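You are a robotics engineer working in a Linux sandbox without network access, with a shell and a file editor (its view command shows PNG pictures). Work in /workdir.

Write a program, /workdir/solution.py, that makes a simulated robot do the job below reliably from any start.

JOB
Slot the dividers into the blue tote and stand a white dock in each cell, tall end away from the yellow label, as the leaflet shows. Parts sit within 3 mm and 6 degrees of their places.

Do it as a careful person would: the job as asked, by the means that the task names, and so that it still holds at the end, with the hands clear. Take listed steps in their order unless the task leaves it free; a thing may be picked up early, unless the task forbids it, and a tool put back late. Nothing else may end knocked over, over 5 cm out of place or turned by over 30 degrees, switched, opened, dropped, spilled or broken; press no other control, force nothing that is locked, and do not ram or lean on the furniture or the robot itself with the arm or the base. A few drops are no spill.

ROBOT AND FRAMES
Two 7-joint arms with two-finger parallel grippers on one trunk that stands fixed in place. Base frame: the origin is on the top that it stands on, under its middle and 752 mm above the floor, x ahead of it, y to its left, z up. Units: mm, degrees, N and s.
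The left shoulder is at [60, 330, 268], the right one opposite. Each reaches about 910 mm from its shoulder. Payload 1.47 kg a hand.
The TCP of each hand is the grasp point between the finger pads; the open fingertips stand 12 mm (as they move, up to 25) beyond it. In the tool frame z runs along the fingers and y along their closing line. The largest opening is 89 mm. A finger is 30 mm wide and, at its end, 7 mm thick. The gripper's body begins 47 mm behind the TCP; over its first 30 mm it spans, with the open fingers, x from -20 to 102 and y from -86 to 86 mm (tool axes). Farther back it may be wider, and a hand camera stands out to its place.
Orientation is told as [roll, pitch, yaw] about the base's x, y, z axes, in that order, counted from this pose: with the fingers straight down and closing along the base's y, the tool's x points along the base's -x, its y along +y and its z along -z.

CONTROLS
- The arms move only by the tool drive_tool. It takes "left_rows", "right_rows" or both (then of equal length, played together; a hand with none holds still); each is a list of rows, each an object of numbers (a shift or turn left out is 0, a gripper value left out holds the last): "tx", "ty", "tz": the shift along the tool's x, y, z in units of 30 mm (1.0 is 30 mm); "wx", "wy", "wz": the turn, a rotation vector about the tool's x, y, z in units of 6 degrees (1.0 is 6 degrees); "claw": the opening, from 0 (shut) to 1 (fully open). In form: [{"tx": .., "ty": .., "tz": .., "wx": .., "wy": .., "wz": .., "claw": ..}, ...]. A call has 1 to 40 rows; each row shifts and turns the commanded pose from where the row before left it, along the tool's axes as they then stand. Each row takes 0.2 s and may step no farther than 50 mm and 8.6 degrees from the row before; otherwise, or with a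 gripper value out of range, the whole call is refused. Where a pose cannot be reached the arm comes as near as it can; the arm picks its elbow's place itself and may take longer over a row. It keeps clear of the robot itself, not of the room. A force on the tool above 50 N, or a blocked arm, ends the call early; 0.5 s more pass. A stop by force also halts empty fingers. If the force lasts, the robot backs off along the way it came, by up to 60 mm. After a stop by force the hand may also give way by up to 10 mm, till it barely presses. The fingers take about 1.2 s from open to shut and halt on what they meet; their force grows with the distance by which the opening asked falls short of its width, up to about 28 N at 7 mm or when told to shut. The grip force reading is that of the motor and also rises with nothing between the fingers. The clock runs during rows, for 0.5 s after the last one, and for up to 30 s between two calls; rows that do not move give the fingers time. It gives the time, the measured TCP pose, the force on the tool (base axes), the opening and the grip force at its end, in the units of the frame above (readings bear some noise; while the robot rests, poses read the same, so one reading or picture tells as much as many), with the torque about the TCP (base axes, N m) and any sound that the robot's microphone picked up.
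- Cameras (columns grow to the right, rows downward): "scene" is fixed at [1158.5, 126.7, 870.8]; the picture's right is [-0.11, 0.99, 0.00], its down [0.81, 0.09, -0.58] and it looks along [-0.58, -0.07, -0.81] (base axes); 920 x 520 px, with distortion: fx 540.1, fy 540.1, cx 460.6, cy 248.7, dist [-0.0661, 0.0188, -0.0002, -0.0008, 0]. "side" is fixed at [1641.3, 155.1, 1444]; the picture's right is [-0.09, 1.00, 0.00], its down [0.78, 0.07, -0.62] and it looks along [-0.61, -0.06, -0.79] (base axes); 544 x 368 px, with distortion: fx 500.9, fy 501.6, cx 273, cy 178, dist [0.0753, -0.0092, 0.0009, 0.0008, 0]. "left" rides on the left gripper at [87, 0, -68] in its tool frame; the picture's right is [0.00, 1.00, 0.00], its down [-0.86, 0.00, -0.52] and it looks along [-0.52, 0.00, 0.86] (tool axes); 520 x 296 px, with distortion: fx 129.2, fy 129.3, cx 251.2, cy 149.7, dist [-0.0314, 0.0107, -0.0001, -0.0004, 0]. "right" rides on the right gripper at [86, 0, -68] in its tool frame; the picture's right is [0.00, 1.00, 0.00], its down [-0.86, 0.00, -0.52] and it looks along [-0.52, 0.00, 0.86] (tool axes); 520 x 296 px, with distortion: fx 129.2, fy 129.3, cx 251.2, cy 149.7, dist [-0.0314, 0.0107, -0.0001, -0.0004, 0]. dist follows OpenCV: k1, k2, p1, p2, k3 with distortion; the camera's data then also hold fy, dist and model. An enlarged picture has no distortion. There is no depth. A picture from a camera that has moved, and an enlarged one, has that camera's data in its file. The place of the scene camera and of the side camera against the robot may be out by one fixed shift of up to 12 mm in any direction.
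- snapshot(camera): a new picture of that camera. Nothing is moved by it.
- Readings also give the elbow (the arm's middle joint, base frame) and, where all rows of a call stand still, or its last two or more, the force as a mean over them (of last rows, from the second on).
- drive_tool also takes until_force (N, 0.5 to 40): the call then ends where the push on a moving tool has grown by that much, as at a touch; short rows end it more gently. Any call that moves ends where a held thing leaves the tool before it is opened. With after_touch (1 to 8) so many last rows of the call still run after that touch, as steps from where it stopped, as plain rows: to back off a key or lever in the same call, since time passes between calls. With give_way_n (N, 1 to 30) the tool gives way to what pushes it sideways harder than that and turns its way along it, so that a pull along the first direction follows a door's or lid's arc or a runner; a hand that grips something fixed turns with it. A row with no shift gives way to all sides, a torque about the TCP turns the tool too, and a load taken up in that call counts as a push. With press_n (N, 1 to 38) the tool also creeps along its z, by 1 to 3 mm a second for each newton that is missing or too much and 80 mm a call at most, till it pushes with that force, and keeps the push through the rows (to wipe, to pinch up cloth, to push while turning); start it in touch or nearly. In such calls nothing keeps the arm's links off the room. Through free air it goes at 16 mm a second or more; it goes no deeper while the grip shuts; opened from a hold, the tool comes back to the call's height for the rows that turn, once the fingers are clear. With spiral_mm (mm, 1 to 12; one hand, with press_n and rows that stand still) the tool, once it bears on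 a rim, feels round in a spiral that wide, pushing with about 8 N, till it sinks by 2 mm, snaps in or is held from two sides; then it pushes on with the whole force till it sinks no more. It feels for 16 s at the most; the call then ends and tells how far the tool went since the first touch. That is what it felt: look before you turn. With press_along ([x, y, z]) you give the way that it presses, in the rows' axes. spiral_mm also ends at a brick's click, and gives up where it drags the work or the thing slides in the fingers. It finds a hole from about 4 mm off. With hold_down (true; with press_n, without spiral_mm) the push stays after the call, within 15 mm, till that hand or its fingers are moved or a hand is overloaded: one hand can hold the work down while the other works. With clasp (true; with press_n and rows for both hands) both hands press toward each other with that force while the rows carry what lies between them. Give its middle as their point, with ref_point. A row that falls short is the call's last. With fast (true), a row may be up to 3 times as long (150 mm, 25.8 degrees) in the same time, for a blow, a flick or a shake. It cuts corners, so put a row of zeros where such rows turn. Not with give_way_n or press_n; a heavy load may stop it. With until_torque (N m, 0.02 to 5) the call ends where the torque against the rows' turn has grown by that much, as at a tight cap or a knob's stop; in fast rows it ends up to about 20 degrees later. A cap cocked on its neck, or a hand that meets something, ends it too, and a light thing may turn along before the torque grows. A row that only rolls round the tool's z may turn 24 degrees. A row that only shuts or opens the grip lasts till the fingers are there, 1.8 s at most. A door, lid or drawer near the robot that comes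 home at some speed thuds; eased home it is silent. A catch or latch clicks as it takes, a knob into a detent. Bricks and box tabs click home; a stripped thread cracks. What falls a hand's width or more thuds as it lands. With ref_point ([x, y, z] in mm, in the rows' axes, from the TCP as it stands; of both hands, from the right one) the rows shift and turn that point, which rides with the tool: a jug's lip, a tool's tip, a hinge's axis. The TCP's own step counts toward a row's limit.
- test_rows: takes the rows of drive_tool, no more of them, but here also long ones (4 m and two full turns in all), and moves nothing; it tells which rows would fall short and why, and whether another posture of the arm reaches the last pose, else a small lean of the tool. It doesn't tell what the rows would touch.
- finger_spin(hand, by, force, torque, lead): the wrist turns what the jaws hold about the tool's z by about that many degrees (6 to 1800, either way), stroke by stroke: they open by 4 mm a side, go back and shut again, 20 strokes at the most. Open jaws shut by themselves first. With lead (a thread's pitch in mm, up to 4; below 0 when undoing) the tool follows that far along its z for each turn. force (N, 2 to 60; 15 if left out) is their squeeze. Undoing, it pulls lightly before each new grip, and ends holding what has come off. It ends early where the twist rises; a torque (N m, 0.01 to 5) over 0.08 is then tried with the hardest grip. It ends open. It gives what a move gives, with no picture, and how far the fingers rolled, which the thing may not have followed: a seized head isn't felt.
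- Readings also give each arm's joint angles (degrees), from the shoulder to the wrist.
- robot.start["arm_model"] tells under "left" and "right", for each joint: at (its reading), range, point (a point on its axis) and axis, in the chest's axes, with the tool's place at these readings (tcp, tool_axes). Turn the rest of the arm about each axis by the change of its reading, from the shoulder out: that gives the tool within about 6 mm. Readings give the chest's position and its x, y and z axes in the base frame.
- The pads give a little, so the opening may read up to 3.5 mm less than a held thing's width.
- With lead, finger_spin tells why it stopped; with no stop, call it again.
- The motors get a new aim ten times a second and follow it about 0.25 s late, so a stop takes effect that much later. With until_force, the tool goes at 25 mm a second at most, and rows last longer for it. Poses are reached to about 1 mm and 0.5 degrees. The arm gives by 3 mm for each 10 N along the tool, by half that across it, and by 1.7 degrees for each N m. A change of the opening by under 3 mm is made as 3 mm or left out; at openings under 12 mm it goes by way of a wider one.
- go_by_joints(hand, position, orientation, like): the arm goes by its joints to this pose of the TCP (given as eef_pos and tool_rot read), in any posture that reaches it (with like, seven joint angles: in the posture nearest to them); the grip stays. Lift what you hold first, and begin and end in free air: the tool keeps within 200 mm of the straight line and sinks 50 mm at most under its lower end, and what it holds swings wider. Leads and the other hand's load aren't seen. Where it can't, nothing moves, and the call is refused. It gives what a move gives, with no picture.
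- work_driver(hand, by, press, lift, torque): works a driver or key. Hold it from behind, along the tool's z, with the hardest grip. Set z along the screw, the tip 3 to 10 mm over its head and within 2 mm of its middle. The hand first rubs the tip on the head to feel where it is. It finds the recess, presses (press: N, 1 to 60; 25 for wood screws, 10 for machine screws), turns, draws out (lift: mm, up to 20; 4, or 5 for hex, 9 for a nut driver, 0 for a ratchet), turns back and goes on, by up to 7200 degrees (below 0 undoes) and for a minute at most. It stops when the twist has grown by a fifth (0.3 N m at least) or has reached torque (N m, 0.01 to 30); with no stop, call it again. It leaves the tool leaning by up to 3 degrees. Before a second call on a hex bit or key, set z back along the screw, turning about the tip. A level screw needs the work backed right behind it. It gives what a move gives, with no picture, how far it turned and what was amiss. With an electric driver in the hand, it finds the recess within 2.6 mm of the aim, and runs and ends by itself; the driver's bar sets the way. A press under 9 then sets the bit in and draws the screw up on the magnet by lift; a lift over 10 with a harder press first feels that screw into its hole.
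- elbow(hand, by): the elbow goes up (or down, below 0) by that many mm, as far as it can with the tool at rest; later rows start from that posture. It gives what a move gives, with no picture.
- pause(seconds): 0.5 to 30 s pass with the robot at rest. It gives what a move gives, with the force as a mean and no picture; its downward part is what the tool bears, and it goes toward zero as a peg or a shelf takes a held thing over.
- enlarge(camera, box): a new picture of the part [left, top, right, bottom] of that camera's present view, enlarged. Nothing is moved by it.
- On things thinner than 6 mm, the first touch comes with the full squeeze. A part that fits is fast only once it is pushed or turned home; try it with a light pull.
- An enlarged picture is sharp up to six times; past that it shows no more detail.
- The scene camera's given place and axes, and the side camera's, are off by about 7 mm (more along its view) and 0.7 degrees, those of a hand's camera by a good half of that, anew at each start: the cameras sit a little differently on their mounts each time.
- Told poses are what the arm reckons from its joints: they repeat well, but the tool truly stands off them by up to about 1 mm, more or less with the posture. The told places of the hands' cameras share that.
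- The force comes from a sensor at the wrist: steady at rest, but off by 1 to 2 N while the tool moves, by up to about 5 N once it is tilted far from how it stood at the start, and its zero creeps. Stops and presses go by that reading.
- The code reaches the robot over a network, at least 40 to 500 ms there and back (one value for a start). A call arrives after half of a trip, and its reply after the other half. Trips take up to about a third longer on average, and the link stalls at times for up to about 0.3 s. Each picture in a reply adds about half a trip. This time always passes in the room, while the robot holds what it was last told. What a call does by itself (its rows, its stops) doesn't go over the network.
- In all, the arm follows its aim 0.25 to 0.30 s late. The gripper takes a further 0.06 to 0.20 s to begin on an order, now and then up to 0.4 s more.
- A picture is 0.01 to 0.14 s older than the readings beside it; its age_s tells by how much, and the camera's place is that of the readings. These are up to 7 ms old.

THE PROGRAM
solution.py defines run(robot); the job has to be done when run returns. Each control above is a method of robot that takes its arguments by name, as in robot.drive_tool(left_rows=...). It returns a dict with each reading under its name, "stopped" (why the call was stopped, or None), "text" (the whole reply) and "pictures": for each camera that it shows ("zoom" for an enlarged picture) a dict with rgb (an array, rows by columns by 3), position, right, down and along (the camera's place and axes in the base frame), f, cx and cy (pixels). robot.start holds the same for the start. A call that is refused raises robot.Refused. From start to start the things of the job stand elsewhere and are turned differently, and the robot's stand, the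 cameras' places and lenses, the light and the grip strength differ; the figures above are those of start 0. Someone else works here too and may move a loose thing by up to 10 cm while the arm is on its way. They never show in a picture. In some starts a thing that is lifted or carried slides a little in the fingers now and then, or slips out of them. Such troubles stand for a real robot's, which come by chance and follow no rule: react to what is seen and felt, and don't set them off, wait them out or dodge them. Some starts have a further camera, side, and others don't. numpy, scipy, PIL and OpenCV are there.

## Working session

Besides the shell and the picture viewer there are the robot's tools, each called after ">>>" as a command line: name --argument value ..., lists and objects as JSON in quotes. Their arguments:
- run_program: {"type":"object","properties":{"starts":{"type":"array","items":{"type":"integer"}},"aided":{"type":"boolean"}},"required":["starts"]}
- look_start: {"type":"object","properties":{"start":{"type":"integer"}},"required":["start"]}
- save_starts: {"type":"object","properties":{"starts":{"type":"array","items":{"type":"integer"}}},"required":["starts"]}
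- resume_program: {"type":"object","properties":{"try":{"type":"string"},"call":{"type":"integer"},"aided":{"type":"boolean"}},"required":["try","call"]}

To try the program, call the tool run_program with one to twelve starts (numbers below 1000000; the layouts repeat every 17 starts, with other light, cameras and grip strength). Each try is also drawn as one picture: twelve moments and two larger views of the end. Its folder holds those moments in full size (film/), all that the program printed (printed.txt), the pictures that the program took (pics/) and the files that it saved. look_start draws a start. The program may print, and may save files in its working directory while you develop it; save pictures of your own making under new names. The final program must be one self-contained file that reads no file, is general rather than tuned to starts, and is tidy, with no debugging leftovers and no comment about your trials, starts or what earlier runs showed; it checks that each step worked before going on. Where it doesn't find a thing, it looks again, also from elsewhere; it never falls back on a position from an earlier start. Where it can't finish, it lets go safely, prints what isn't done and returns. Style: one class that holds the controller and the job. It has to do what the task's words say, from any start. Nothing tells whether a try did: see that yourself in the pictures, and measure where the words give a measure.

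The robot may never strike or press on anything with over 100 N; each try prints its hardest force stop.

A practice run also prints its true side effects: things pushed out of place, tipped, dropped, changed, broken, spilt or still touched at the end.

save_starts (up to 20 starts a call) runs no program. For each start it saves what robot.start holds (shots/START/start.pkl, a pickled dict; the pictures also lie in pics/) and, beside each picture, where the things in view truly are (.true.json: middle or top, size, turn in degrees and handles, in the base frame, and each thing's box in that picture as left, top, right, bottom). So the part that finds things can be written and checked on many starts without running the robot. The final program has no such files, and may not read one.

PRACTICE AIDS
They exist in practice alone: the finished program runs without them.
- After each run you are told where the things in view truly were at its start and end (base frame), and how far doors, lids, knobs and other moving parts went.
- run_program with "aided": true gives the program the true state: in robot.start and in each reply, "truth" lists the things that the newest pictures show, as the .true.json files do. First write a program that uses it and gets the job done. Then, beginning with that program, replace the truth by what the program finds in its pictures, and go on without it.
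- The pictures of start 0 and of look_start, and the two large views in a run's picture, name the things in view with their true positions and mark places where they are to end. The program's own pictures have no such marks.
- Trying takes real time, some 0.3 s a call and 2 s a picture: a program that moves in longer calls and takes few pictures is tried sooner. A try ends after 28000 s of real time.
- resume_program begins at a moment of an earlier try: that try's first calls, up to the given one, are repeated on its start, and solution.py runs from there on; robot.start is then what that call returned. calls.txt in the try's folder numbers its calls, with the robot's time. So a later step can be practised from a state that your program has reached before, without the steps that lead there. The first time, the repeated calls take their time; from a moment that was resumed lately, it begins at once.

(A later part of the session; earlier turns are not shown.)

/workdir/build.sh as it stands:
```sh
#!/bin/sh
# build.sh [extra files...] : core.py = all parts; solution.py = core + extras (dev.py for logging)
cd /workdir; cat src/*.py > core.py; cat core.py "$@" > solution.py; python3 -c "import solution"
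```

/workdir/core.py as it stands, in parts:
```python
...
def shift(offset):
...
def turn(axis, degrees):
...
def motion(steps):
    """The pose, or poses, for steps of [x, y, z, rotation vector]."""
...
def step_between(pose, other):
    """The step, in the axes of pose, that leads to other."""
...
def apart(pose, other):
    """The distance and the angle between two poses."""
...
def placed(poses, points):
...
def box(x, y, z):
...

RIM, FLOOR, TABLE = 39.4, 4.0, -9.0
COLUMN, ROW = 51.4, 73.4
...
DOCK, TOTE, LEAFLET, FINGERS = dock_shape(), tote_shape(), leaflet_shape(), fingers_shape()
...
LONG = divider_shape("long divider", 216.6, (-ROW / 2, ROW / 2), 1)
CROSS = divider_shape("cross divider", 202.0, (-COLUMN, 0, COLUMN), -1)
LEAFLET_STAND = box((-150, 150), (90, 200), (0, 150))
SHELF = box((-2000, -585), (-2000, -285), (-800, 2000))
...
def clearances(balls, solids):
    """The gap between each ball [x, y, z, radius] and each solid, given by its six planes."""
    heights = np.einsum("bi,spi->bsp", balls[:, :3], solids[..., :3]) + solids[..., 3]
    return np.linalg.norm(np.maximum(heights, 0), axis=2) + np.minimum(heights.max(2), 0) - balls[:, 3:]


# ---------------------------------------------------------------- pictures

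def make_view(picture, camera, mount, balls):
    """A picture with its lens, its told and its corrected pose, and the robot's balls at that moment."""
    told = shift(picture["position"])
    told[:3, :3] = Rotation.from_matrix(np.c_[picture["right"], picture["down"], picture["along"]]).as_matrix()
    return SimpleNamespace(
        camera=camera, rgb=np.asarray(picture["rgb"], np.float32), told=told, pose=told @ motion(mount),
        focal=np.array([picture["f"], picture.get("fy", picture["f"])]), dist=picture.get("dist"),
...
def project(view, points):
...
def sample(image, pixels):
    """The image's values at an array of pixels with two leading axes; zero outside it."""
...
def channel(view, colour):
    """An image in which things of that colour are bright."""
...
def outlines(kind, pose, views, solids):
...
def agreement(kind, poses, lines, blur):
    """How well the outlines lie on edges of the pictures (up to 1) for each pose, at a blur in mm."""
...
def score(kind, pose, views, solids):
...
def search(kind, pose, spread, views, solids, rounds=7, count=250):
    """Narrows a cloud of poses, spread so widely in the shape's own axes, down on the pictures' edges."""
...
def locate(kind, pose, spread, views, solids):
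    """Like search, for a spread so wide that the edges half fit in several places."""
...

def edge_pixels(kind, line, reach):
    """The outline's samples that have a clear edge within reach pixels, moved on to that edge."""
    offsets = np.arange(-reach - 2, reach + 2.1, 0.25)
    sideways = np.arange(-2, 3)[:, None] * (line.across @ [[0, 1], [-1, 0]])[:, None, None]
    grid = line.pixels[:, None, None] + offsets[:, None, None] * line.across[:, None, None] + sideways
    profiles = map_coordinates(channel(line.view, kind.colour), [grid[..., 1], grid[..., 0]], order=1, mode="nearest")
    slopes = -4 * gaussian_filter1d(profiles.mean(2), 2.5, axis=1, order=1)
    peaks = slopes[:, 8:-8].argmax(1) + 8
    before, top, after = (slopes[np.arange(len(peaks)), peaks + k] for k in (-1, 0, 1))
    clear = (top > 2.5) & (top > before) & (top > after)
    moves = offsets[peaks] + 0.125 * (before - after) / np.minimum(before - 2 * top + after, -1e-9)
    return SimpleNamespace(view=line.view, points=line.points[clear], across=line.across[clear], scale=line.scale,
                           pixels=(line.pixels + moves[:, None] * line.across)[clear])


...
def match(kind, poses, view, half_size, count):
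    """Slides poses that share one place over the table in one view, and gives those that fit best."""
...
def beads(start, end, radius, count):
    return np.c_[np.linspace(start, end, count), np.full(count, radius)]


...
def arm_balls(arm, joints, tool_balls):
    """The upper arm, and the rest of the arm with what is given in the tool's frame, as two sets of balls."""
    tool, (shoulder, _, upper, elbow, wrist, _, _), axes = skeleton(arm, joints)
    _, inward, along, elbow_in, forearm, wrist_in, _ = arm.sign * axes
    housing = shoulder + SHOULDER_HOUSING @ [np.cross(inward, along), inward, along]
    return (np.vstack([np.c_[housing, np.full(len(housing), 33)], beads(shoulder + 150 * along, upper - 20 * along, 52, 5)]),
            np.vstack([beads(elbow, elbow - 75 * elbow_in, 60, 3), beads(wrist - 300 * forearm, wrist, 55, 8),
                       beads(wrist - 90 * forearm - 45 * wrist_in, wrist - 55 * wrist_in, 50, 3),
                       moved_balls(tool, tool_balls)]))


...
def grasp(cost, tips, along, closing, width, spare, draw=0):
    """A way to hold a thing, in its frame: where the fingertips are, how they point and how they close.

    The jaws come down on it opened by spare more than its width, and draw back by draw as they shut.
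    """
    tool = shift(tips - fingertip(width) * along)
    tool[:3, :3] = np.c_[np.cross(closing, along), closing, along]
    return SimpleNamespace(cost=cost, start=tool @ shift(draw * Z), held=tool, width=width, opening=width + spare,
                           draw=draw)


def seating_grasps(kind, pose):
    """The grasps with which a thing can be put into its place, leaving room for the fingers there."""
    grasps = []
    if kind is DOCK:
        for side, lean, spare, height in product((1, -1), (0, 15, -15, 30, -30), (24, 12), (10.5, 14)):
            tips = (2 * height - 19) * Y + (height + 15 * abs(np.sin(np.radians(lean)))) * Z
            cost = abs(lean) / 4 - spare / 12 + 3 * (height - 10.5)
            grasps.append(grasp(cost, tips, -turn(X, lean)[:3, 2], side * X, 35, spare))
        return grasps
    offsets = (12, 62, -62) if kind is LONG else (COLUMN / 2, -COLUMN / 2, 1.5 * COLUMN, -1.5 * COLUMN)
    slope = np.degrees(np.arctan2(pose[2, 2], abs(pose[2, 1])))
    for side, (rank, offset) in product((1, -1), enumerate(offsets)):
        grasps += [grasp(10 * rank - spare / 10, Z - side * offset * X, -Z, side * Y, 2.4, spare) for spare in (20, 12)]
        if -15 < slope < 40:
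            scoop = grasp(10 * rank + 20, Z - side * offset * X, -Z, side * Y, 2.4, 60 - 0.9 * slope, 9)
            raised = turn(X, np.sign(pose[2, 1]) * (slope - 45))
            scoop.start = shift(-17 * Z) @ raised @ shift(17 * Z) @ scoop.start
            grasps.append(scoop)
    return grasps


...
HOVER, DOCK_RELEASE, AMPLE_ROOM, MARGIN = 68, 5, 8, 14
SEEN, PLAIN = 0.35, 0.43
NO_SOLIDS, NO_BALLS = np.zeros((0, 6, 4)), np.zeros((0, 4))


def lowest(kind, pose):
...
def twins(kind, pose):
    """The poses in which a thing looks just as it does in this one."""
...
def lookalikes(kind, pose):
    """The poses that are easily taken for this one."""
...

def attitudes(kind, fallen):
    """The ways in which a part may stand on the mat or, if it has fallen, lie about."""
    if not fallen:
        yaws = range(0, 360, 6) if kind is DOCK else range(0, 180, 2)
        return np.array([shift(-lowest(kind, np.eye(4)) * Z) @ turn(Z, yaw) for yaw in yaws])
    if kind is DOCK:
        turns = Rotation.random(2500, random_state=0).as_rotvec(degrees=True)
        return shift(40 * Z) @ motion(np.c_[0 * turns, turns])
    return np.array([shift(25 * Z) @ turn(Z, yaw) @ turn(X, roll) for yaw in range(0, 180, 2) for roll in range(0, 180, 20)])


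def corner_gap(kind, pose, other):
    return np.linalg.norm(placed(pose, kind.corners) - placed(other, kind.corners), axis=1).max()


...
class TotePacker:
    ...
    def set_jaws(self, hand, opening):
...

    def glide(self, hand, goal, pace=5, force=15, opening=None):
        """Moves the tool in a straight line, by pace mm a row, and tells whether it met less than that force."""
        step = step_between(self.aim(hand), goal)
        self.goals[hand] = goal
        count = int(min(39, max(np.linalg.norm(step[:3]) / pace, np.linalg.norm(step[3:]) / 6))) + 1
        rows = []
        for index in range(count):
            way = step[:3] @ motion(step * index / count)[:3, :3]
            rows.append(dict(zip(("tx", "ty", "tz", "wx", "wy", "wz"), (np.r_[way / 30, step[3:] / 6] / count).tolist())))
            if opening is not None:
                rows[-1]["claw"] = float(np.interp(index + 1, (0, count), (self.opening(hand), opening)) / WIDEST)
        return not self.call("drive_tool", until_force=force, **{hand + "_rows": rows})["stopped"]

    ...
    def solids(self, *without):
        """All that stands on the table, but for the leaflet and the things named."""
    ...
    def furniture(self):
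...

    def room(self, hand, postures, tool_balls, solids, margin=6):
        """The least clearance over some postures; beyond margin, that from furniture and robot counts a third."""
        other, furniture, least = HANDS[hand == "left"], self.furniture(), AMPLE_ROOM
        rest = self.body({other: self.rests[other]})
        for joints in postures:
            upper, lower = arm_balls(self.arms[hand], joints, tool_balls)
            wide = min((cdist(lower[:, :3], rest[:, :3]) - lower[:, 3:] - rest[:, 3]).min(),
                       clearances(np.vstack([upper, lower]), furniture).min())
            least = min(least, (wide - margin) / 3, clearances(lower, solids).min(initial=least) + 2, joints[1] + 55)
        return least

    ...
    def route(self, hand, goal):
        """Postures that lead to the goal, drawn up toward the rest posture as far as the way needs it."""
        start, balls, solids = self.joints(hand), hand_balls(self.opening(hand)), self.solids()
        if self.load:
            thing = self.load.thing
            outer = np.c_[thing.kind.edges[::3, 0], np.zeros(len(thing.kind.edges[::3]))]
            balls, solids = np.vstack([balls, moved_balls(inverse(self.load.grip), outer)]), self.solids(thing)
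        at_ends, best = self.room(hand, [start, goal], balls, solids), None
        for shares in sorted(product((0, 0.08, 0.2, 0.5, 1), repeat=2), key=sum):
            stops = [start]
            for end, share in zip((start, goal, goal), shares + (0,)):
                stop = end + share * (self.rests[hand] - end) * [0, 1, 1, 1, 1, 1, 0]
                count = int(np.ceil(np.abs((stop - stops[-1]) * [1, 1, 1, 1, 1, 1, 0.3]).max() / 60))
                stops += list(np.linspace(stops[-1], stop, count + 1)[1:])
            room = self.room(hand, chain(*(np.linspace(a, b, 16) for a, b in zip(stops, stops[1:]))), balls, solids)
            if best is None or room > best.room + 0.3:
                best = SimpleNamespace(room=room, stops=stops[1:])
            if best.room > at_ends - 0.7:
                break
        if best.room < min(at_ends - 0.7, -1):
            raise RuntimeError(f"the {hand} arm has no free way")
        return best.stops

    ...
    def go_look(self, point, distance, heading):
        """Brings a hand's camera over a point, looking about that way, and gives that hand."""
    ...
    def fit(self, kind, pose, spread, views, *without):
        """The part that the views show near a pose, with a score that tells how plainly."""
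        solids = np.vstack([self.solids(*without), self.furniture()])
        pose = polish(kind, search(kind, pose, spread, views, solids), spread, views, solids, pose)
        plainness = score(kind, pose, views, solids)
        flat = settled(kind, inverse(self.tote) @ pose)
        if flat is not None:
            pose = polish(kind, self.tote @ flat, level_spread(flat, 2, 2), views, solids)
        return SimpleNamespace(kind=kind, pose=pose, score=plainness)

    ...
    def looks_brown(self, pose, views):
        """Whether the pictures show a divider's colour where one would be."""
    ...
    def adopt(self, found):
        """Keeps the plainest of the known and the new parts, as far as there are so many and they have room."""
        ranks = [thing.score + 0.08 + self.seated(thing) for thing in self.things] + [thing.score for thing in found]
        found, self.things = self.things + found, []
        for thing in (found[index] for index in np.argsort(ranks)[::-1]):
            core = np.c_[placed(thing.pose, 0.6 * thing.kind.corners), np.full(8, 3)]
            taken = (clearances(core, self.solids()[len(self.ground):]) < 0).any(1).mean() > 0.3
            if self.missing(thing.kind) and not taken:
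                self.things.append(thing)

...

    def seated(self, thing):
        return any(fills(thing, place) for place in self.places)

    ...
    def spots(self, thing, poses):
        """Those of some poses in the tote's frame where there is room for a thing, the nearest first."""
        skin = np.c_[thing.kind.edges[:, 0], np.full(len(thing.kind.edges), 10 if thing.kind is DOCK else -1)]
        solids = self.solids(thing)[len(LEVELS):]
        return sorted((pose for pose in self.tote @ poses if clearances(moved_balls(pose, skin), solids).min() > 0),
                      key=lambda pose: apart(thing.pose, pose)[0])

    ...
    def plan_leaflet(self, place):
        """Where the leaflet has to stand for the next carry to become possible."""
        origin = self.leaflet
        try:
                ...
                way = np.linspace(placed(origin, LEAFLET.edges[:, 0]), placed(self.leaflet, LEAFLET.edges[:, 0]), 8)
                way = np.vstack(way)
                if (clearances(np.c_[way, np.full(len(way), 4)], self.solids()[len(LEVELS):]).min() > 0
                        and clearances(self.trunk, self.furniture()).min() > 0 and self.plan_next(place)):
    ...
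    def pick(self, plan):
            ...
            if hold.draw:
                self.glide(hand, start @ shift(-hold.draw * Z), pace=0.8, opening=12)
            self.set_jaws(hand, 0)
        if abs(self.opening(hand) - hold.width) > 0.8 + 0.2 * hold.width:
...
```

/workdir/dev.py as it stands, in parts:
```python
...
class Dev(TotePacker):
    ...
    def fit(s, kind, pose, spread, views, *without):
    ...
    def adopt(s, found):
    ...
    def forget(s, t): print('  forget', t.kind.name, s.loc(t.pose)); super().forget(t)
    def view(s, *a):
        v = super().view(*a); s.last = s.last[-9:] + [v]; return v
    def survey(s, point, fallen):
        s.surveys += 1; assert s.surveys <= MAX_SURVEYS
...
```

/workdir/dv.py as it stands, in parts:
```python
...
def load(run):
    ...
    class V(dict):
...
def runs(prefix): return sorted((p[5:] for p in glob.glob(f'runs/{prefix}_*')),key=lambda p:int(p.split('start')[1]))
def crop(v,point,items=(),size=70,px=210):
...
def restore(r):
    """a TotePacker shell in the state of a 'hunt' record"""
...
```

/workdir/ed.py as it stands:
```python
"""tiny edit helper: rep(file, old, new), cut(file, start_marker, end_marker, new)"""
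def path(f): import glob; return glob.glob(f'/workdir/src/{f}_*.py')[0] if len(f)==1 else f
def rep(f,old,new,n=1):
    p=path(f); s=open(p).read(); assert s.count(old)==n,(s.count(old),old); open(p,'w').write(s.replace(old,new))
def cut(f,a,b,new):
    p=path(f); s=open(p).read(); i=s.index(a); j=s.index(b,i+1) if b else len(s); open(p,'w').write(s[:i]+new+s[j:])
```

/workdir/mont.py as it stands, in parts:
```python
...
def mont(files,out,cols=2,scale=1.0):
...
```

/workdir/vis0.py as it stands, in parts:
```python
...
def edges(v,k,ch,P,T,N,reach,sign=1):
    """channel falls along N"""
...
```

>>> resume_program --try "017_start18" --call 111 --aided true

```text
start 18: the program ran to its end; ended at 214 s after 26 calls; force stops 0; side effects: tt long2 is still touched; picture: runs/021_start18/film.png
truly, at the start (base frame, mm): long divider middle [313.0, 102.0, 24.0], turned 44.0 degrees; long divider middle [287.0, 129.0, 24.0], turned 44.0 degrees; long divider middle [260.0, 156.0, 24.0], turned 44.0 degrees; cross divider middle [657.0, 437.0, 24.0], turned 44.0 degrees; cross divider middle [631.0, 464.0, 24.0], turned 44.0 degrees; white charging dock middle [474.0, 41.0, 31.0], turned 49.0 degrees; white charging dock middle [417.0, -15.0, 31.0], turned 44.0 degrees; white charging dock middle [386.0, -89.0, 31.0], turned 91.0 degrees; white charging dock middle [413.0, 104.0, 31.0], turned 48.0 degrees; white charging dock middle [358.0, 51.0, 31.0], turned 46.0 degrees; white charging dock middle [303.0, -3.0, 31.0], turned 42.0 degrees; white charging dock middle [748.0, 231.0, 29.0], turned -149.0 degrees; white charging dock middle [768.0, 327.0, 31.0], turned 47.0 degrees; white charging dock middle [814.0, 416.0, 31.0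], turned -58.0 degrees; white charging dock middle [676.0, 298.0, 31.0], turned 129.0 degrees; white charging dock middle [707.0, 390.0, 31.0], turned 42.0 degrees
truly, at the end (base frame, mm): long divider middle [314.0, 101.0, 24.0], turned 44.0 degrees; long divider middle [286.0, 129.0, 24.0], turned 44.0 degrees; long divider middle [535.0, 221.0, 59.0], turned 44.0 degrees; cross divider middle [657.0, 437.0, 24.0], turned 44.0 degrees; cross divider middle [631.0, 464.0, 24.0], turned 44.0 degrees; white charging dock middle [474.0, 41.0, 31.0], turned 49.0 degrees; white charging dock middle [417.0, -15.0, 31.0], turned 44.0 degrees; white charging dock middle [386.0, -89.0, 31.0], turned 91.0 degrees; white charging dock middle [413.0, 104.0, 31.0], turned 48.0 degrees; white charging dock middle [358.0, 51.0, 31.0], turned 46.0 degrees; white charging dock middle [303.0, -3.0, 31.0], turned 42.0 degrees; white charging dock middle [748.0, 230.0, 29.0], turned -149.0 degrees; white charging dock middle [768.0, 327.0, 31.0], turned 47.0 degrees; white charging dock middle [814.0, 416.0, 31.0], turned -58.0 degrees; white charging dock middle [676.0, 298.0, 31.0], turned 129.0 degrees; white charging dock middle [707.0, 390.0, 31.0], turned 42.0 degrees
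None
None
[488.  175.6  52.6] 39.5 [0.1, -0.8, 0.0] [([530.0, 223.0, 48.0], 90, 44.0)]
None
[488.6 175.5  53.7] 22.0 [0.3, -0.9, -0.1] [([532.0, 222.0, 50.0], 82, 44.0)]
None
[491.4 172.5  57.6] 12.2 [0.3, -0.7, -0.4] [([537.0, 219.0, 56.0], 62, 44.0)]
None
[499.7 163.9  69.1] 12.2 [0.5, -0.5, -0.1] [([535.0, 220.0, 55.0], 66, 43.0)]
[499.3 165.8  73.8] 2.7 [-3.4, 2.2, 11.7] [([535.0, 222.0, 59.0], 48, 44.0)]
```

View /workdir/runs/021_start18/x.png

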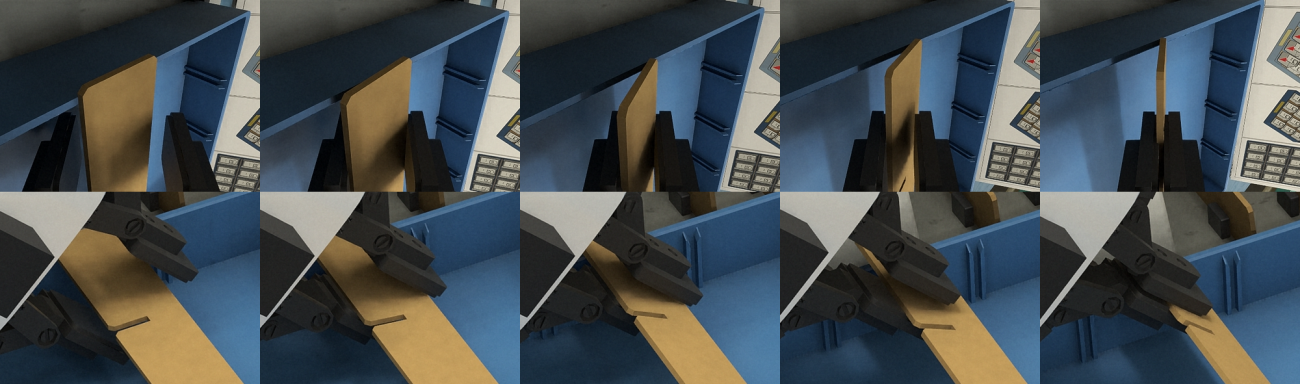

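```bash
cd /workdir && cat > t33.py <<'EOF'
from dv import *
def cases(prefix,name='dock'):
    for run in runs(prefix):
        try: rec,V=load(run)
        except Exception: continue
        done=set()
        for i,r in enumerate(rec):
            if r['who']=='hunt' and len(r['views'])>4:
                L=[t for t in r['lost'] if name in t['name']]; key=tuple(tuple(t['centre']) for t in L)
                if L and key not in done: done.add(key); yield run,i,r,[V[k] for k in r['views']],L
def blobs(d,point,views):
    pitch=3; xs,ys=(np.arange(-240,240,pitch)+c for c in point[:2]); grid=np.dstack([*np.meshgrid(xs,ys),np.full((len(ys),len(xs)),d.tote[2,3]+42)]); maps=[]
    for v in views[:4]:
        flat=np.log(sample(cv2.GaussianBlur(channel(v,'white'),(0,0),1),project(v,grid)).clip(0)+60).astype(np.float32)
        maps.append(cv2.morphologyEx(cv2.GaussianBlur(flat,(0,0),1),cv2.MORPH_TOPHAT,cv2.getStructuringElement(cv2.MORPH_ELLIPSE,(19,19))))
    return grid,maps
if __name__=='__main__':
  ims=[]
  for run,i,r,views,L in cases('017'):
    d=restore(r); print(run,i,[(step_between(d.tote,shift(t['centre']))[:3],t['tilt']) for t in L],np.linalg.norm((L[0]['centre']-r['point'])[:2])); grid,maps=blobs(d,r['point'],views)
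    a=np.mean([sample(v.rgb,project(v,grid)) for v in views[:4]],0)[:,:,::-1].astype(np.uint8); m=cv2.GaussianBlur(np.min(maps,0),(0,0),4)
    b=cv2.applyColorMap((m*500).clip(0,255).astype(np.uint8),cv2.COLORMAP_TURBO); c=((L[0]['centre'][:2]-grid[0,0,:2])/3).astype(int); cv2.drawMarker(b,tuple(c.tolist()),(255,255,255),0,5)
    ims+=[cv2.resize(x,None,fx=2,fy=2) for x in (a,b)]
  mont(ims[::2]+ims[1::2],'v/a.png',len(ims)//2,1)
EOF
./build.sh dev.py; rm -f v/a.png; python3 t33.py
```

```text
017_start2 181 [(array([-144.6,   42.8,   46.8]), 34)] 92.81944839310346
017_start13 165 [(array([-244.7,   -3.3,   22.6]), 0)] 162.76931529007547
017_start14 264 [(array([-135.6,   60.9,   39. ]), 52)] 81.52600812010851
017_start15 187 [(array([-136. ,  104.4,   22.9]), 81)] 94.49047571051804
```

View /workdir/v/a.png

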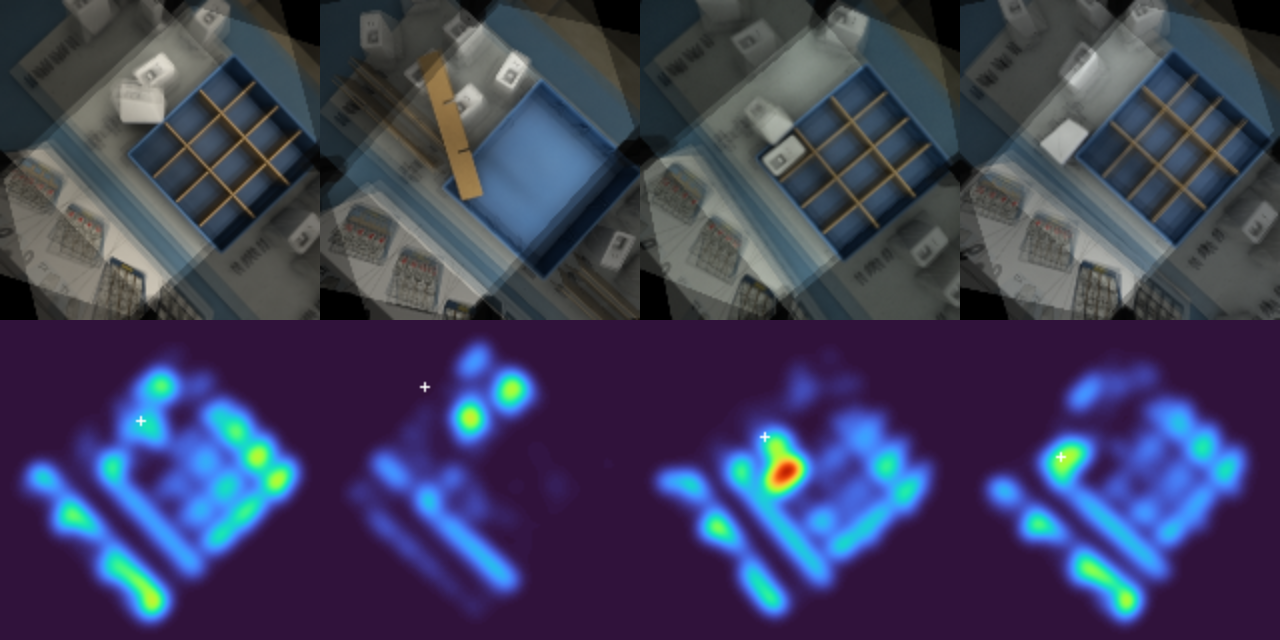

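```bash
cd /workdir && cat > t34.py <<'EOF'
from t33 import *
def tumble(kind,point,views,solids,R=500,N=80,K=16,blur=3,sp=(14,14,20)):
    rnd=np.random.default_rng(0); G=[]
    for rv in Rotation.random(R,random_state=0).as_rotvec(degrees=True):
        pose=motion(np.r_[point,rv]); poses=motion(rnd.uniform(-1,1,(N,6))*[*sp,0,0,0])@pose
        f=agreement(kind,poses,outlines(kind,pose,views,NO_SOLIDS),blur); G.append((f.max(),poses[f.argmax()]))
    G.sort(key=lambda g:-g[0]); P=[search(kind,p,[4,4,4,9,9,9],views,solids,7,160) for f,p in G[:K]]
    S=[score(kind,p,views,solids) for p in P]; print('   coarse',np.round([g[0] for g in G[:K]],2).tolist()[::5],'refined',np.round(S,2).tolist())
    Q=[search(kind,P[i]@turn(ax,180),[4,4,4,7,7,7],views,solids,9) for i in np.argsort(S)[-3:] for ax in (0*X,X,Y,Z)]
    S=[score(kind,p,views,solids) for p in Q]; print('   flips',np.round(S,2).tolist()); return Q[np.argmax(S)]
def tilt(p): return np.degrees(np.arccos(p[2,2]))
if __name__=='__main__':
  ims=[]
  for run,i,r,views,L in cases('017'):
    if L[0]['tilt']==0: continue
    d=restore(r); c=np.array(L[0]['centre']); frame=shift([*r['point'][:2],d.tote[2,3]]); t=time.time(); S=np.vstack([d.solids(),d.furniture()])
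    for v in views[:4]:
        P=[p for p in match(DOCK,frame@attitudes(DOCK,True)[:500],v,220,40) if clearances(np.r_[p[:3,3],8][None],S[3:]).min()>0]
        print(run,[(k,int(np.linalg.norm((p[:3,3]-c)[:2]))) for k,p in enumerate(P) if np.linalg.norm((p[:3,3]-c)[:2])<30],len(P))
    print(time.time()-t); t=time.time(); p=tumble(DOCK,np.r_[c[:2]+[6,-5],d.tote[2,3]+38],views,S); print(' ->',p[:3,3]-c,tilt(p),L[0]['tilt'],time.time()-t)
    ims+=[crop(v,c,[(DOCK,p,S,(0,0,255))],60,200) for v in views[:6]]+[np.zeros((200,200,3),np.uint8)]*(6-len(views))
  mont(ims,'v/a.png',6,1)
EOF
rm -f v/a.png; python3 t34.py
```

```text
017_start2 [(0, 24), (5, 29)] 25
017_start2 [(10, 14)] 27
017_start2 [(10, 27), (13, 28), (17, 23), (19, 25)] 22
017_start2 [] 25
3.212193250656128
   coarse [0.59, 0.53, 0.51, 0.49] refined [0.71, 0.5, 0.46, 0.56, 0.53, 0.45, 0.51, 0.49, 0.49, 0.56, 0.39, 0.63, 0.46, 0.4, 0.56, 0.49]
   flips [0.62, 0.35, 0.28, 0.55, 0.61, 0.26, 0.27, 0.55, 0.71, 0.48, 0.49, 0.4]
 -> [0.1 0.7 1.7] 31.36533056004146 34 3.012819290161133
017_start14 [(0, 18), (6, 29), (18, 29)] 22
017_start14 [(3, 19), (13, 5)] 30
017_start14 [(9, 5), (13, 24)] 24
017_start14 [(17, 4)] 25
3.2373149394989014
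   coarse [0.44, 0.38, 0.36, 0.35] refined [0.43, 0.44, 0.43, 0.44, 0.44, 0.52, 0.37, 0.34, 0.44, 0.32, 0.29, 0.43, 0.39, 0.42, 0.42, 0.43]
   flips [0.44, 0.2, 0.26, 0.43, 0.45, 0.21, 0.28, 0.39, 0.56, 0.34, 0.43, 0.45]
 -> [ 1.  -0.4  2. ] 51.78181423822991 52 2.884645462036133
017_start15 [(0, 19), (1, 6), (5, 11), (17, 25)] 26
017_start15 [(0, 10), (18, 22), (24, 21)] 28
017_start15 [(2, 17), (9, 21), (24, 22)] 27
017_start15 [(4, 20), (6, 20)] 29
3.3755011558532715
   coarse [0.61, 0.52, 0.49, 0.48] refined [0.59, 0.6, 0.61, 0.6, 0.58, 0.44, 0.62, 0.58, 0.37, 0.42, 0.42, 0.58, 0.4, 0.61, 0.46, 0.48]
   flips [0.61, 0.49, 0.53, 0.49, 0.61, 0.4, 0.55, 0.49, 0.61, 0.41, 0.29, 0.59]
 -> [ 2.3  0.9 -5.9] 176.88413422844388 81 2.801872491836548
```

View /workdir/v/a.png

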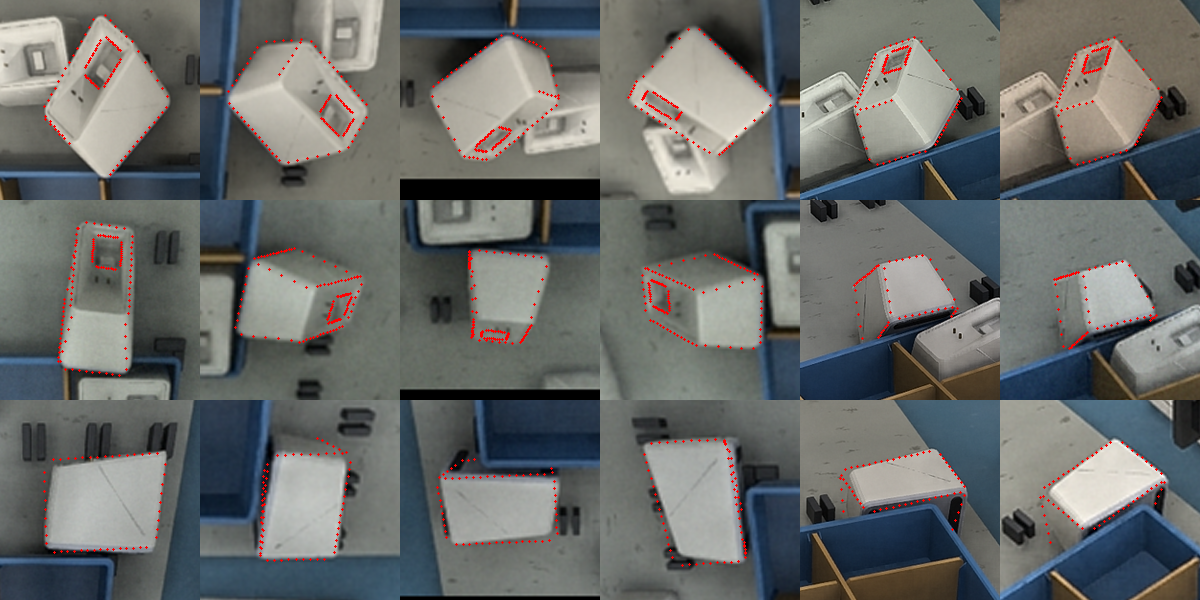

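```bash
cd /workdir; grep -v anchor runs/017_start20/log.txt | sed -n '/DROP/,$p' | sed 's/  */ /g' | cut -c1-150 | head -22; echo; grep -v "anchor\|other" runs/017_start16/log.txt | sed -n '/DROP/,$p' | sed 's/  */ /g' | cut -c1-150 | head -24
```

```text
 DROP 239
 forget dock [-317.8 -6. 23. -0. -0. -1.8]
Setback: a dock slipped out.
SURVEY 241 [-22. 75.8 133. ] False real 1187
 LOST 155 [('white', [-134.0, 34.0, 19.0, 178.0], 99)]
 adopt dock 0.46 [ 56.4 239.4 20.5 0.9 -0.3 67.5] ERR [132.5 164.7 -7.2] yaw 64.4 tilt 1/0
 other dock 0.45 [-134. 32.7 23. -0. 0. -2.4]
 other dock 0.44 [-134. 32.4 23. -0. 0. -1.6]
 other dock 0.37 [-132.1 37.6 23. -0. -0. -174.4]
 other dock 0.36 [ 78.8 240.9 24. -0.6 0.2 -47.4]
PICK 252 dock left cost -2.0 0.0 1.1 [-246.4 -92.8 23. -0. 0. -0.5] -> [-25.7 73.4 31.5 0. ] lean 0 w 35 t 510.7 real 1205
Setback: the left arm has no free way.
PICK 253 dock left cost -2.0 0.0 1.1 [-246.4 -92.8 23. -0. 0. -0.5] -> [-25.7 73.4 31.5 0. ] lean 0 w 35 t 517.6 real 1210
Setback: the left arm has no free way.
PICK 253 dock left cost -2.0 0.0 1.1 [-246.4 -92.8 23. -0. 0. -0.5] -> [-25.7 73.4 31.5 0. ] lean 0 w 35 t 517.6 real 1212
Setback: the left arm has no free way.
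PICK 253 dock left cost -2.0 0.0 1.1 [-246.4 -92.8 23. -0. 0. -0.5] -> [-25.7 73.4 31.5 0. ] lean 0 w 35 t 517.6 real 1213
Setback: the left arm has no free way.
PICK 253 dock left cost -2.0 0.0 1.1 [-246.4 -92.8 23. -0. 0. -0.5] -> [-25.7 73.4 31.5 0. ] lean 0 w 35 t 517.6 real 1214
Setback: the left arm has no free way.
PICK 253 dock left cost -2.0 0.0 1.1 [-246.4 -92.8 23. -0. 0. -0.5] -> [-25.7 73.4 31.5 0. ] lean 0 w 35 t 517.6 real 1215
Setback: the left arm has no free way.

 DROP 78
 forget long divider [-238.8 103.4 17. -0. 0. 0. ]
Setback: a long divider slipped out.
SURVEY 80 [-48.6 8.1 126.9] False real 152
 LOST 103 [('long ', [-53.0, 4.0, 24.0, 67.0], 107)]
SURVEY 90 [-48.6 8.1 126.9] True real 167
 LOST 135 [('long ', [-53.0, 4.0, 24.0, 67.0], 107)]
 adopt long divider 0.86 [-52.6 3.5 24.2 86.7 63.8 39.7] ERR [-0. -0.7 0.5] yaw -0.2 tilt 104/107
PICK 105 long divider left cost 20.0 3.1 0.0 [-52.6 3.5 24.2 86.7 63.8 39.7] -> [ 0. 0. 21. 90.] lean 46 w 2.4 t 196.3 real 197
 fit 136 pick long divider 0.82 alt 0.82 moved [ 0.5 0. -0.9 0. 0.2 0. ] ERR [-0.6 0.1 0.6] yaw 0.0 tilt 104/107
 forget long divider [-53.2 4.4 24.4 86.6 63.9 39.9]
Setback: a long divider could not be gripped.
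SURVEY 115 [ 3.8 -20.8 108.2] False real 225
 LOST 156 [('long ', [-60.0, 6.0, 26.0, 65.0], 108)]
 adopt long divider 0.57 [-75.1 9.5 15. -3.2 8.6 65.2] ERR [-14.6 3.6 -10.8] yaw 0.6 tilt 9/108
PICK 123 long divider left cost -2.0 0.1 0.0 [-75.1 9.5 15. -3.2 8.6 65.2] -> [ 0. 0. 21. 90.] lean 9 w 2.4 t 252.4 real 629
 fit 157 pick long divider -0.17 alt -0.17 moved [ 0.5 -0.5 -0. -0. -0. 0.4] ERR [-13.9 3.9 -10.9] yaw 1.0 tilt 9/108
 forget long divider [-75.1 9.5 15. -3.2 8.6 65.2]
Setback: a long divider is not where it was.
SURVEY 127 [-61.7 31.8 105.8] False real 638
 LOST 177 [('long ', [-60.0, 6.0, 26.0, 65.0], 108)]
Traceback (most recent call last):
 File "solution.py", line 1330, in run
 try: d.run()
```

```bash
cd /workdir && sed -n 246,256p runs/017_start20/calls.txt | tr '\n' ';'; cat sim.py | head -70; ls shots | tr '\n' ' '; rm -f v/a.png; python3 -c "
import cv2,glob
f=sorted(glob.glob('runs/017_start20/film/*'))[-1]; cv2.imwrite('v/a.png',cv2.resize(cv2.imread(f),None,fx=.8,fy=.8))"
```

```text
246 504.2 s drive_tool;247 504.6 s enlarge;248 509.4 s go_by_joints;249 510.7 s drive_tool;250 511.1 s enlarge;251 511.6 s enlarge;252 512.2 s enlarge;253 517.6 s go_by_joints;"""planner-only dry run on the saved layouts"""
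from dv import *
L=pickle.load(open('layouts.pkl','rb'))
class Rb:
    class Refused(Exception): pass
class Dry(TotePacker):
    def __init__(s,i):
        r=Rb(); r.start=pickle.load(open(f'shots/{i}/start.pkl','rb')); super().__init__(r); s.i=i; s.log=[]; s.moves=0
    def setj(s,h,q):
        p=skeleton(s.arms[h],q)[0]; s.readings[h+'_joint angles']=q; s.readings[h+'_eef_pos']=p[:3,3]; s.readings[h+'_tool_rot']=Rotation.from_matrix((p@FINGERS_DOWN)[:3,:3]).as_euler('xyz',degrees=True)
    def call(s,c,**a): s.moves+=1; s.setj(a['hand'],np.array(a['like']))
    def glide(s,h,g,**k):
        q=s.joints(h); a=s.tool(h); st=step_between(a,g)
        for f in (.25,.5,.75,1):
            q=solve(s.arms[h],a@motion(st*f),q)
            if q is None: s.log.append('!noik'); return True
            if s.rests and s.places and not getattr(s,'lf',0):
                r=s.room(h,[q],hand_balls(s.opening(h)),NO_SOLIDS)
                if r<0: s.log.append('!%.0f'%r)
        s.setj(h,q); return True
    def set_jaws(s,h,o): s.readings[h+'_opening']=min(WIDEST,max(o,getattr(s,'w',0)))
    def view(s,c,p=None): return make_view(s.robot.start['pictures'][c],c,s.mounts[c],s.body({h:a.at for h,a in s.arms.items()}))
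    def calibrate_hand(s,h): pass
    def calibrate_fixed(s,c):
        s.tote=L[s.i]['F']; super().calibrate_fixed(c)
    def find_leaflet(s,views):
        super().find_leaflet([v for v in views if v.camera!='side']); s.log.append(str(step_between(L[s.i]['F'],s.leaflet)[[0,1,2,5]].round()))
    def measure_tote(s):
        for h in (90,-90): s.go_look(s.tote[:3,3],140,s.heading()+h)
    def find_parts(s,h=()):
        if s.things: return
        for u,h in product((-250,250),(0,180)): s.go_look(placed(s.tote,np.array([[u,10,0]]))[0],220,s.heading()+h)
        N=lambda k,p: SimpleNamespace(kind=k,pose=p,score=1)
        s.things=[N(LONG,s.tote@shift([-240,v,17])) for v in (64,102,140)]+[N(CROSS,s.tote@shift([240,v,17])) for v in (64,102)]+[N(DOCK,D) for D in L[s.i]['docks']]
        s.things=[t for t in s.things if step_between(s.tote,t.pose)[1]<240]
        s.places=s.places[:len(s.things)]
    def fit(s,k,p,*a):
        f=settled(k,inverse(s.tote)@p); return SimpleNamespace(kind=k,pose=p if f is None else s.tote@f,score=1)
    def tote_views(s,*a): return []
    def free_hands(s): raise KeyError
    def pick(s,p):
        s.w=p.hold.width; s.log.append('%s%s%s%.0f'%(p.thing.kind.name[0],p.hand[0].upper(),'' if abs(step_between(s.tote,p.target)[0])<100 else '*%.0f:'%np.degrees(np.arccos(-(p.thing.pose@p.hold.start)[2,2]*.99999)),p.taking.cost+p.leaving.cost)); super().pick(p)
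    def move_leaflet(s,g):
        s.log.append('LEAF%.0f'%step_between(s.leaflet,g)[0]); s.lf=1; s.w=3; f=s.find_leaflet; s.find_leaflet=lambda *a:0; super().move_leaflet(g); s.lf=0
if __name__=='__main__':
  for i in map(int,sys.argv[1:]):
    t=time.time(); d=Dry(i); 
    try: d.run()
    except KeyError: pickle.dump({k:v for k,v in vars(d).items() if k not in('robot','find_leaflet')},open(f'v/dry{i}.pkl','wb'))
    print(i,[step_between(d.tote,t.pose)[[0,1,5]].round() for t in d.things if not d.seated(t)][:2],' '.join(d.log),'moves',d.moves,'%.0fs'%(time.time()-t),flush=True)
0 1 10 100 101 102 103 104 105 106 11 12 13 14 15 16 17 18 2 20 25 26 3 33 34 37 4 42 43 5 50 59 6 7 76 8 9 
```

View /workdir/v/a.png

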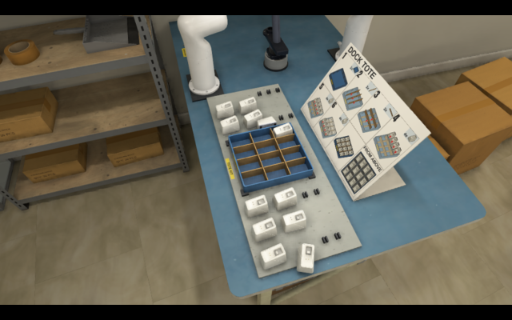

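```bash
cd /workdir && python3 - <<'EOF'
from ed import *
# scoop
cut('d','    slope = np.degrees','    return grasps\n\n\ndef leaflet','''    for side, (rank, offset) in product((1, -1), enumerate(offsets)):
        grasps += [grasp(10 * rank - spare / 10, Z - side * offset * X, -Z, side * Y, 2.4, spare) for spare in (20, 12)]
        if abs(pose[2, 1]) > 0.99:
            # Slanting jaws reach round a divider that lies flat, and it turns between them as they shut.
            scoop = grasp(10 * rank + 20, -12.5 * Z - side * offset * X, -Z, side * Y, 2.4, 38, 21)
            scoop.start = turn(X, -45 * np.sign(pose[2, 1])) @ scoop.held @ shift(4.5 * Z)
            grasps.append(scoop)
''')
rep('d','''    return SimpleNamespace(cost=cost, start=tool @ shift(draw * Z), held=tool, width=width, opening=width + spare,
                           draw=draw)''','''    return SimpleNamespace(cost=cost, start=tool, held=tool, width=width, opening=width + spare, draw=draw)''')
rep('d','and draw back by draw as they shut.','and draw back by draw when nearly shut.')
rep('f','''                self.glide(hand, start @ shift(-hold.draw * Z), pace=0.8, opening=12)
''','''                self.set_jaws(hand, 12)
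                self.glide(hand, start @ shift(-hold.draw * Z), pace=1.5)
''')
rep('e','pace=5, force=15, opening=None):','pace=5, force=15):')
cut('e','            if opening is not None:','        return not self.call','')
# geometry helper
rep('a','''- balls[:, 3:]
''','''- balls[:, 3:]


def balls_at(points, radius):
    return np.c_[points, np.full(len(points), radius)]


def has_room(dock_pose, solids):
    """Whether a dock could be there, give or take a few mm."""
    return clearances(balls_at(placed(dock_pose, 0.8 * DOCK.edges[:, 0]), 1), solids).min() > 0
''')
rep('c','return np.c_[np.linspace(start, end, count), np.full(count, radius)]','return balls_at(np.linspace(start, end, count), radius)')
rep('c','np.c_[housing, np.full(len(housing), 33)]','balls_at(housing, 33)')
rep('e','''            outer = np.c_[thing.kind.edges[::3, 0], np.zeros(len(thing.kind.edges[::3]))]
''','''            outer = balls_at(thing.kind.edges[::3, 0], 0)
''')
rep('f','np.c_[placed(thing.pose, 0.6 * thing.kind.corners), np.full(8, 3)]','balls_at(placed(thing.pose, 0.6 * thing.kind.corners), 3)')
rep('f','np.c_[thing.kind.edges[:, 0], np.full(len(thing.kind.edges), 10 if thing.kind is DOCK else -1)]','balls_at(thing.kind.edges[:, 0], 10 if thing.kind is DOCK else -1)')
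rep('f','''                way = np.vstack(way)
                if (clearances(np.c_[way, np.full(len(way), 4)], self''','''                if (clearances(balls_at(np.vstack(way), 4), self''')
rep('b','def edge_pixels(','''def rummage(frame, views, solids):
    """The likeliest poses of a dock that may lie in any attitude on the solids round a frame."""
    random, ranked = np.random.default_rng(0), []
    for corner in box(range(-180, 180, 72), range(-180, 180, 72), (0,)):
        middles = placed(frame, corner + random.uniform(0, (72, 72, 90), (700, 3)))
        middles = middles[np.abs(clearances(balls_at(middles, 26), solids).min(1)) < 12]
        for swing in Rotation.random(400 * (len(middles) > 0), random_state=random).as_rotvec(degrees=True):
            poses = motion(np.c_[middles, np.tile(swing, (len(middles), 1))])
            fits = agreement(DOCK, poses, outlines(DOCK, poses.mean(0), views, NO_SOLIDS), 3)
            ranked.append((fits.max(), poses[fits.argmax()]))
    flips = [turn(Y, roll) @ turn(Z, yaw) for roll, yaw in product(range(0, 360, 90), (0, 180))]
    for count, variants in ((80, flips[:1]), (6, flips), (3, flips)):
        ranked = sorted(ranked, key=lambda entry: -entry[0])[:count]
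        poses = [search(DOCK, pose @ flip, [4, 4, 4, 8, 8, 8], views, solids, 8) for _, pose in ranked for flip in variants]
        ranked = [(score(DOCK, pose, views, solids) + 0.1 * has_room(pose, solids), pose) for pose in poses]
    return [pose for _, pose in sorted(ranked, key=lambda entry: -entry[0])[:6]]


def edge_pixels(''')
rep('e','NO_SOLIDS, NO_BALLS = np.zeros((0, 6, 4)), np.zeros((0, 4))\n','')
rep('a','RIM, FLOOR, TABLE =','NO_SOLIDS, NO_BALLS = np.zeros((0, 6, 4)), np.zeros((0, 4))\nRIM, FLOOR, TABLE =')
cut('e','def attitudes','def corner_gap','''def attitudes(kind, fallen):
    """The ways in which a part may stand on the mat, or a fallen divider lie about."""
    if fallen:
        return np.array([shift(25 * Z) @ turn(Z, yaw) @ turn(X, roll)
                         for yaw, roll in product(range(0, 180, 2), range(0, 180, 20))])
    yaws = range(0, 360, 6) if kind is DOCK else range(0, 180, 2)
    return np.array([shift(-lowest(kind, np.eye(4)) * Z) @ turn(Z, yaw) for yaw in yaws])


''')
rep('e','SEEN, PLAIN = 0.35, 0.43','SEEN, PLAIN, SURE = 0.35, 0.43, 0.6')
rep('f','''        solids = np.vstack([self.solids(*without), self.furniture()])
''','''        solids = self.scenery(*without)
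''')
rep('e','    def room(','''    def scenery(self, *without):
        return np.vstack([self.solids(*without), self.furniture()])

    def room(''')
cut('f','    def survey(','    def seated(','''    def detect(self, kind, frame, views, fallen):
        """The unknown parts of one kind that the views show round a frame, either upright or fallen."""
        solids, found = self.scenery(), []
        if fallen and kind is DOCK:
            guesses = rummage(frame, views, solids)
        else:
            guesses = chain(*(match(kind, frame @ attitudes(kind, fallen), view, 220, 8) for view in views[:2]))
        for guess in guesses:
            if any(other.kind is kind and other.score > SURE and apart(other.pose, guess)[0] < 10
                   for other in found + self.things):
                continue
            if fallen and kind is not DOCK:
                guess = locate(kind, guess, [10, 10, 10, 12, 5, 5], views, solids)
            for pose in lookalikes(kind, guess) if fallen or kind is DOCK else [guess]:
                seen = self.fit(kind, pose, [4, 4, 3, 3, 3, 3], views)
                if seen.score > SEEN and (has_room(seen.pose, solids) if kind is DOCK else self.looks_brown(seen.pose, views)):
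                    found.append(seen)
        return found

    def survey(self, point, thorough):
        """The parts that show round a point from several sides; if thorough, also parts that have fallen over."""
        frame = shift([*point[:2], self.tote[2, 3]]) @ turn(Z, self.heading())
        region, views = placed(frame, box((-130, 130), (-190, 190), (20,))), []
        for heading in (0, 90, 180, -90) if thorough else (0, 180):
            views.append(self.view(self.go_look(frame[:3, 3], 220, self.heading() + heading), region))
        views += [self.view(camera, region) for camera in self.fixed_cameras]
        for thing in self.things:
            if np.linalg.norm(thing.pose[:2, 3] - point[:2]) < 150:
                if self.fit(thing.kind, thing.pose, np.full(6, 1.5), views, thing).score < 0.8 * SEEN:
                    self.forget(thing)
        found = []
        for kind in filter(self.missing, KINDS):
            upright = self.detect(kind, frame, views, False)
            found += upright
            if thorough and not any(thing.score > SURE for thing in upright):
                found += self.detect(kind, frame, views, True)
        return found

    def find_parts(self, hints):
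        """Looks round until every part shows plainly, first at the hints; in the end fainter ones will do."""
        near = list(placed(self.tote, box((-250, 250), (10,), (0,))))
        far = list(placed(self.tote, box((0, -330, 330), (-110, 130), (0,))))
        faint = []
        for point, thorough in [*product(hints, (True,)), *product(near + far, (False,)), *product(far + near, (True,))]:
            if any(map(self.missing, KINDS)):
                found = self.survey(point, thorough)
                self.adopt([thing for thing in found if thing.score > PLAIN])
                faint += [thing for thing in found if thing.score <= PLAIN]
        self.adopt(faint)

''')
rep('a','LEAFLET_STAND =','KINDS = (LONG, CROSS, DOCK)\nLEAFLET_STAND =')
EOF
./build.sh dev.py; cat > t34.py <<'EOF'
"""offline detection on logged hunts: t34.py RUN name [only indices]"""
from t33 import *
from multiprocessing import Pool
def tilt(p): return np.degrees(np.arccos(np.clip(p[2,2],-1,1)))
def job(a):
    run,i,name=a; rec,V=load(run); r=rec[i]; views=[V[k] for k in r['views']]; L=[t for t in r['lost'] if name in t['name']]; d=restore(r); t=time.time()
    d.lenses={c:pic(run,'000_'+c,c) for c in {v.camera for v in views}}; kind=next(k for k in KINDS if k.name in L[0]['name'])
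    frame=shift([*r['point'][:2],d.tote[2,3]])@turn(Z,d.heading()); up=d.detect(kind,frame,views,False); f=sorted(up+(d.detect(kind,frame,views,True) if L[0]['tilt'] not in(0,1,2,179,180) else []),key=lambda t:-t.score)
    b=f[0] if f else SimpleNamespace(pose=np.eye(4),score=0); T=min(L,key=lambda t:np.linalg.norm(t['centre']-b.pose[:3,3])); c=np.array(T['centre']); tl=180-T['tilt'] if kind is CROSS else T['tilt']
    alt=[x for x in f if min(corner_gap(kind,p,x.pose) for p in twins(kind,b.pose))>12]; ok=np.abs(b.pose[:3,3]-c).max()<4 and abs(tilt(b.pose)-tl)<7
    print('OK ' if ok else 'BAD',run[4:],i,kind.name[:5],step_between(frame,shift(c))[:3].round(),'up %.2f best %.2f alt %.2f'%(max([t.score for t in up]+[0]),b.score,alt[0].score if alt else 0),b.pose[:3,3]-c,'tilt %.0f/%d'%(tilt(b.pose),tl),'%.0fs'%(time.time()-t),flush=True)
    return [] if ok else [crop(v,c,[(kind,b.pose,d.scenery(),(0,0,255))],60 if kind is DOCK else 125,200) for v in views[:5]]
if __name__=='__main__':
    A=[(run,i,n) for n in sys.argv[2].split(',') for p in sys.argv[1].split(',') for run,i,r,views,L in cases(p,n) if len(sys.argv)<4 or f'{run[9:]}:{i}' in sys.argv[3:]]
    with Pool(2) as p: ims=sum(p.map(job,A,1),[])
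    if ims: mont(ims[:25],'v/a.png',5,1)
EOF
rm -f v/a.png; OMP_NUM_THREADS=1 python3 t34.py 017 dock,divider
```

```text
BAD start13 165 dock [-156.  -47.   23.] up 0.00 best 0.00 alt 0.00 [-362.  -63.  -32.] tilt 0/0 3s
OK  start2 181 dock [-84. -40.  47.] up 0.00 best 0.71 alt 0.37 [0.1 1.1 2. ] tilt 33/34 68s
BAD start14 264 dock [-82.  -1.  39.] up 0.00 best 0.00 alt 0.00 [-414. -217.  -46.] tilt 0/52 66s
OK  start13 165 long  [-65.  -6.  47.] up 0.66 best 0.86 alt 0.73 [-0.3 -0.1 -0.9] tilt 82/83 30s
OK  start16 135 long  [-4. -4. 24.] up 0.69 best 0.86 alt 0.74 [0.7 0.  0.5] tilt 105/107 26s
OK  start15 187 dock [-88.  34.  23.] up 0.00 best 0.59 alt 0.52 [-0.6 -0.4  0.8] tilt 78/81 69s
OK  start18 145 long  [-71.  10.  37.] up 0.00 best 0.84 alt 0.71 [-0.1 -0.6  0.8] tilt 89/90 31s
OK  start18 226 long  [-16. -16.  40.] up 0.00 best 0.89 alt 0.76 [-0.4 -0.6  0.2] tilt 88/90 31s
```

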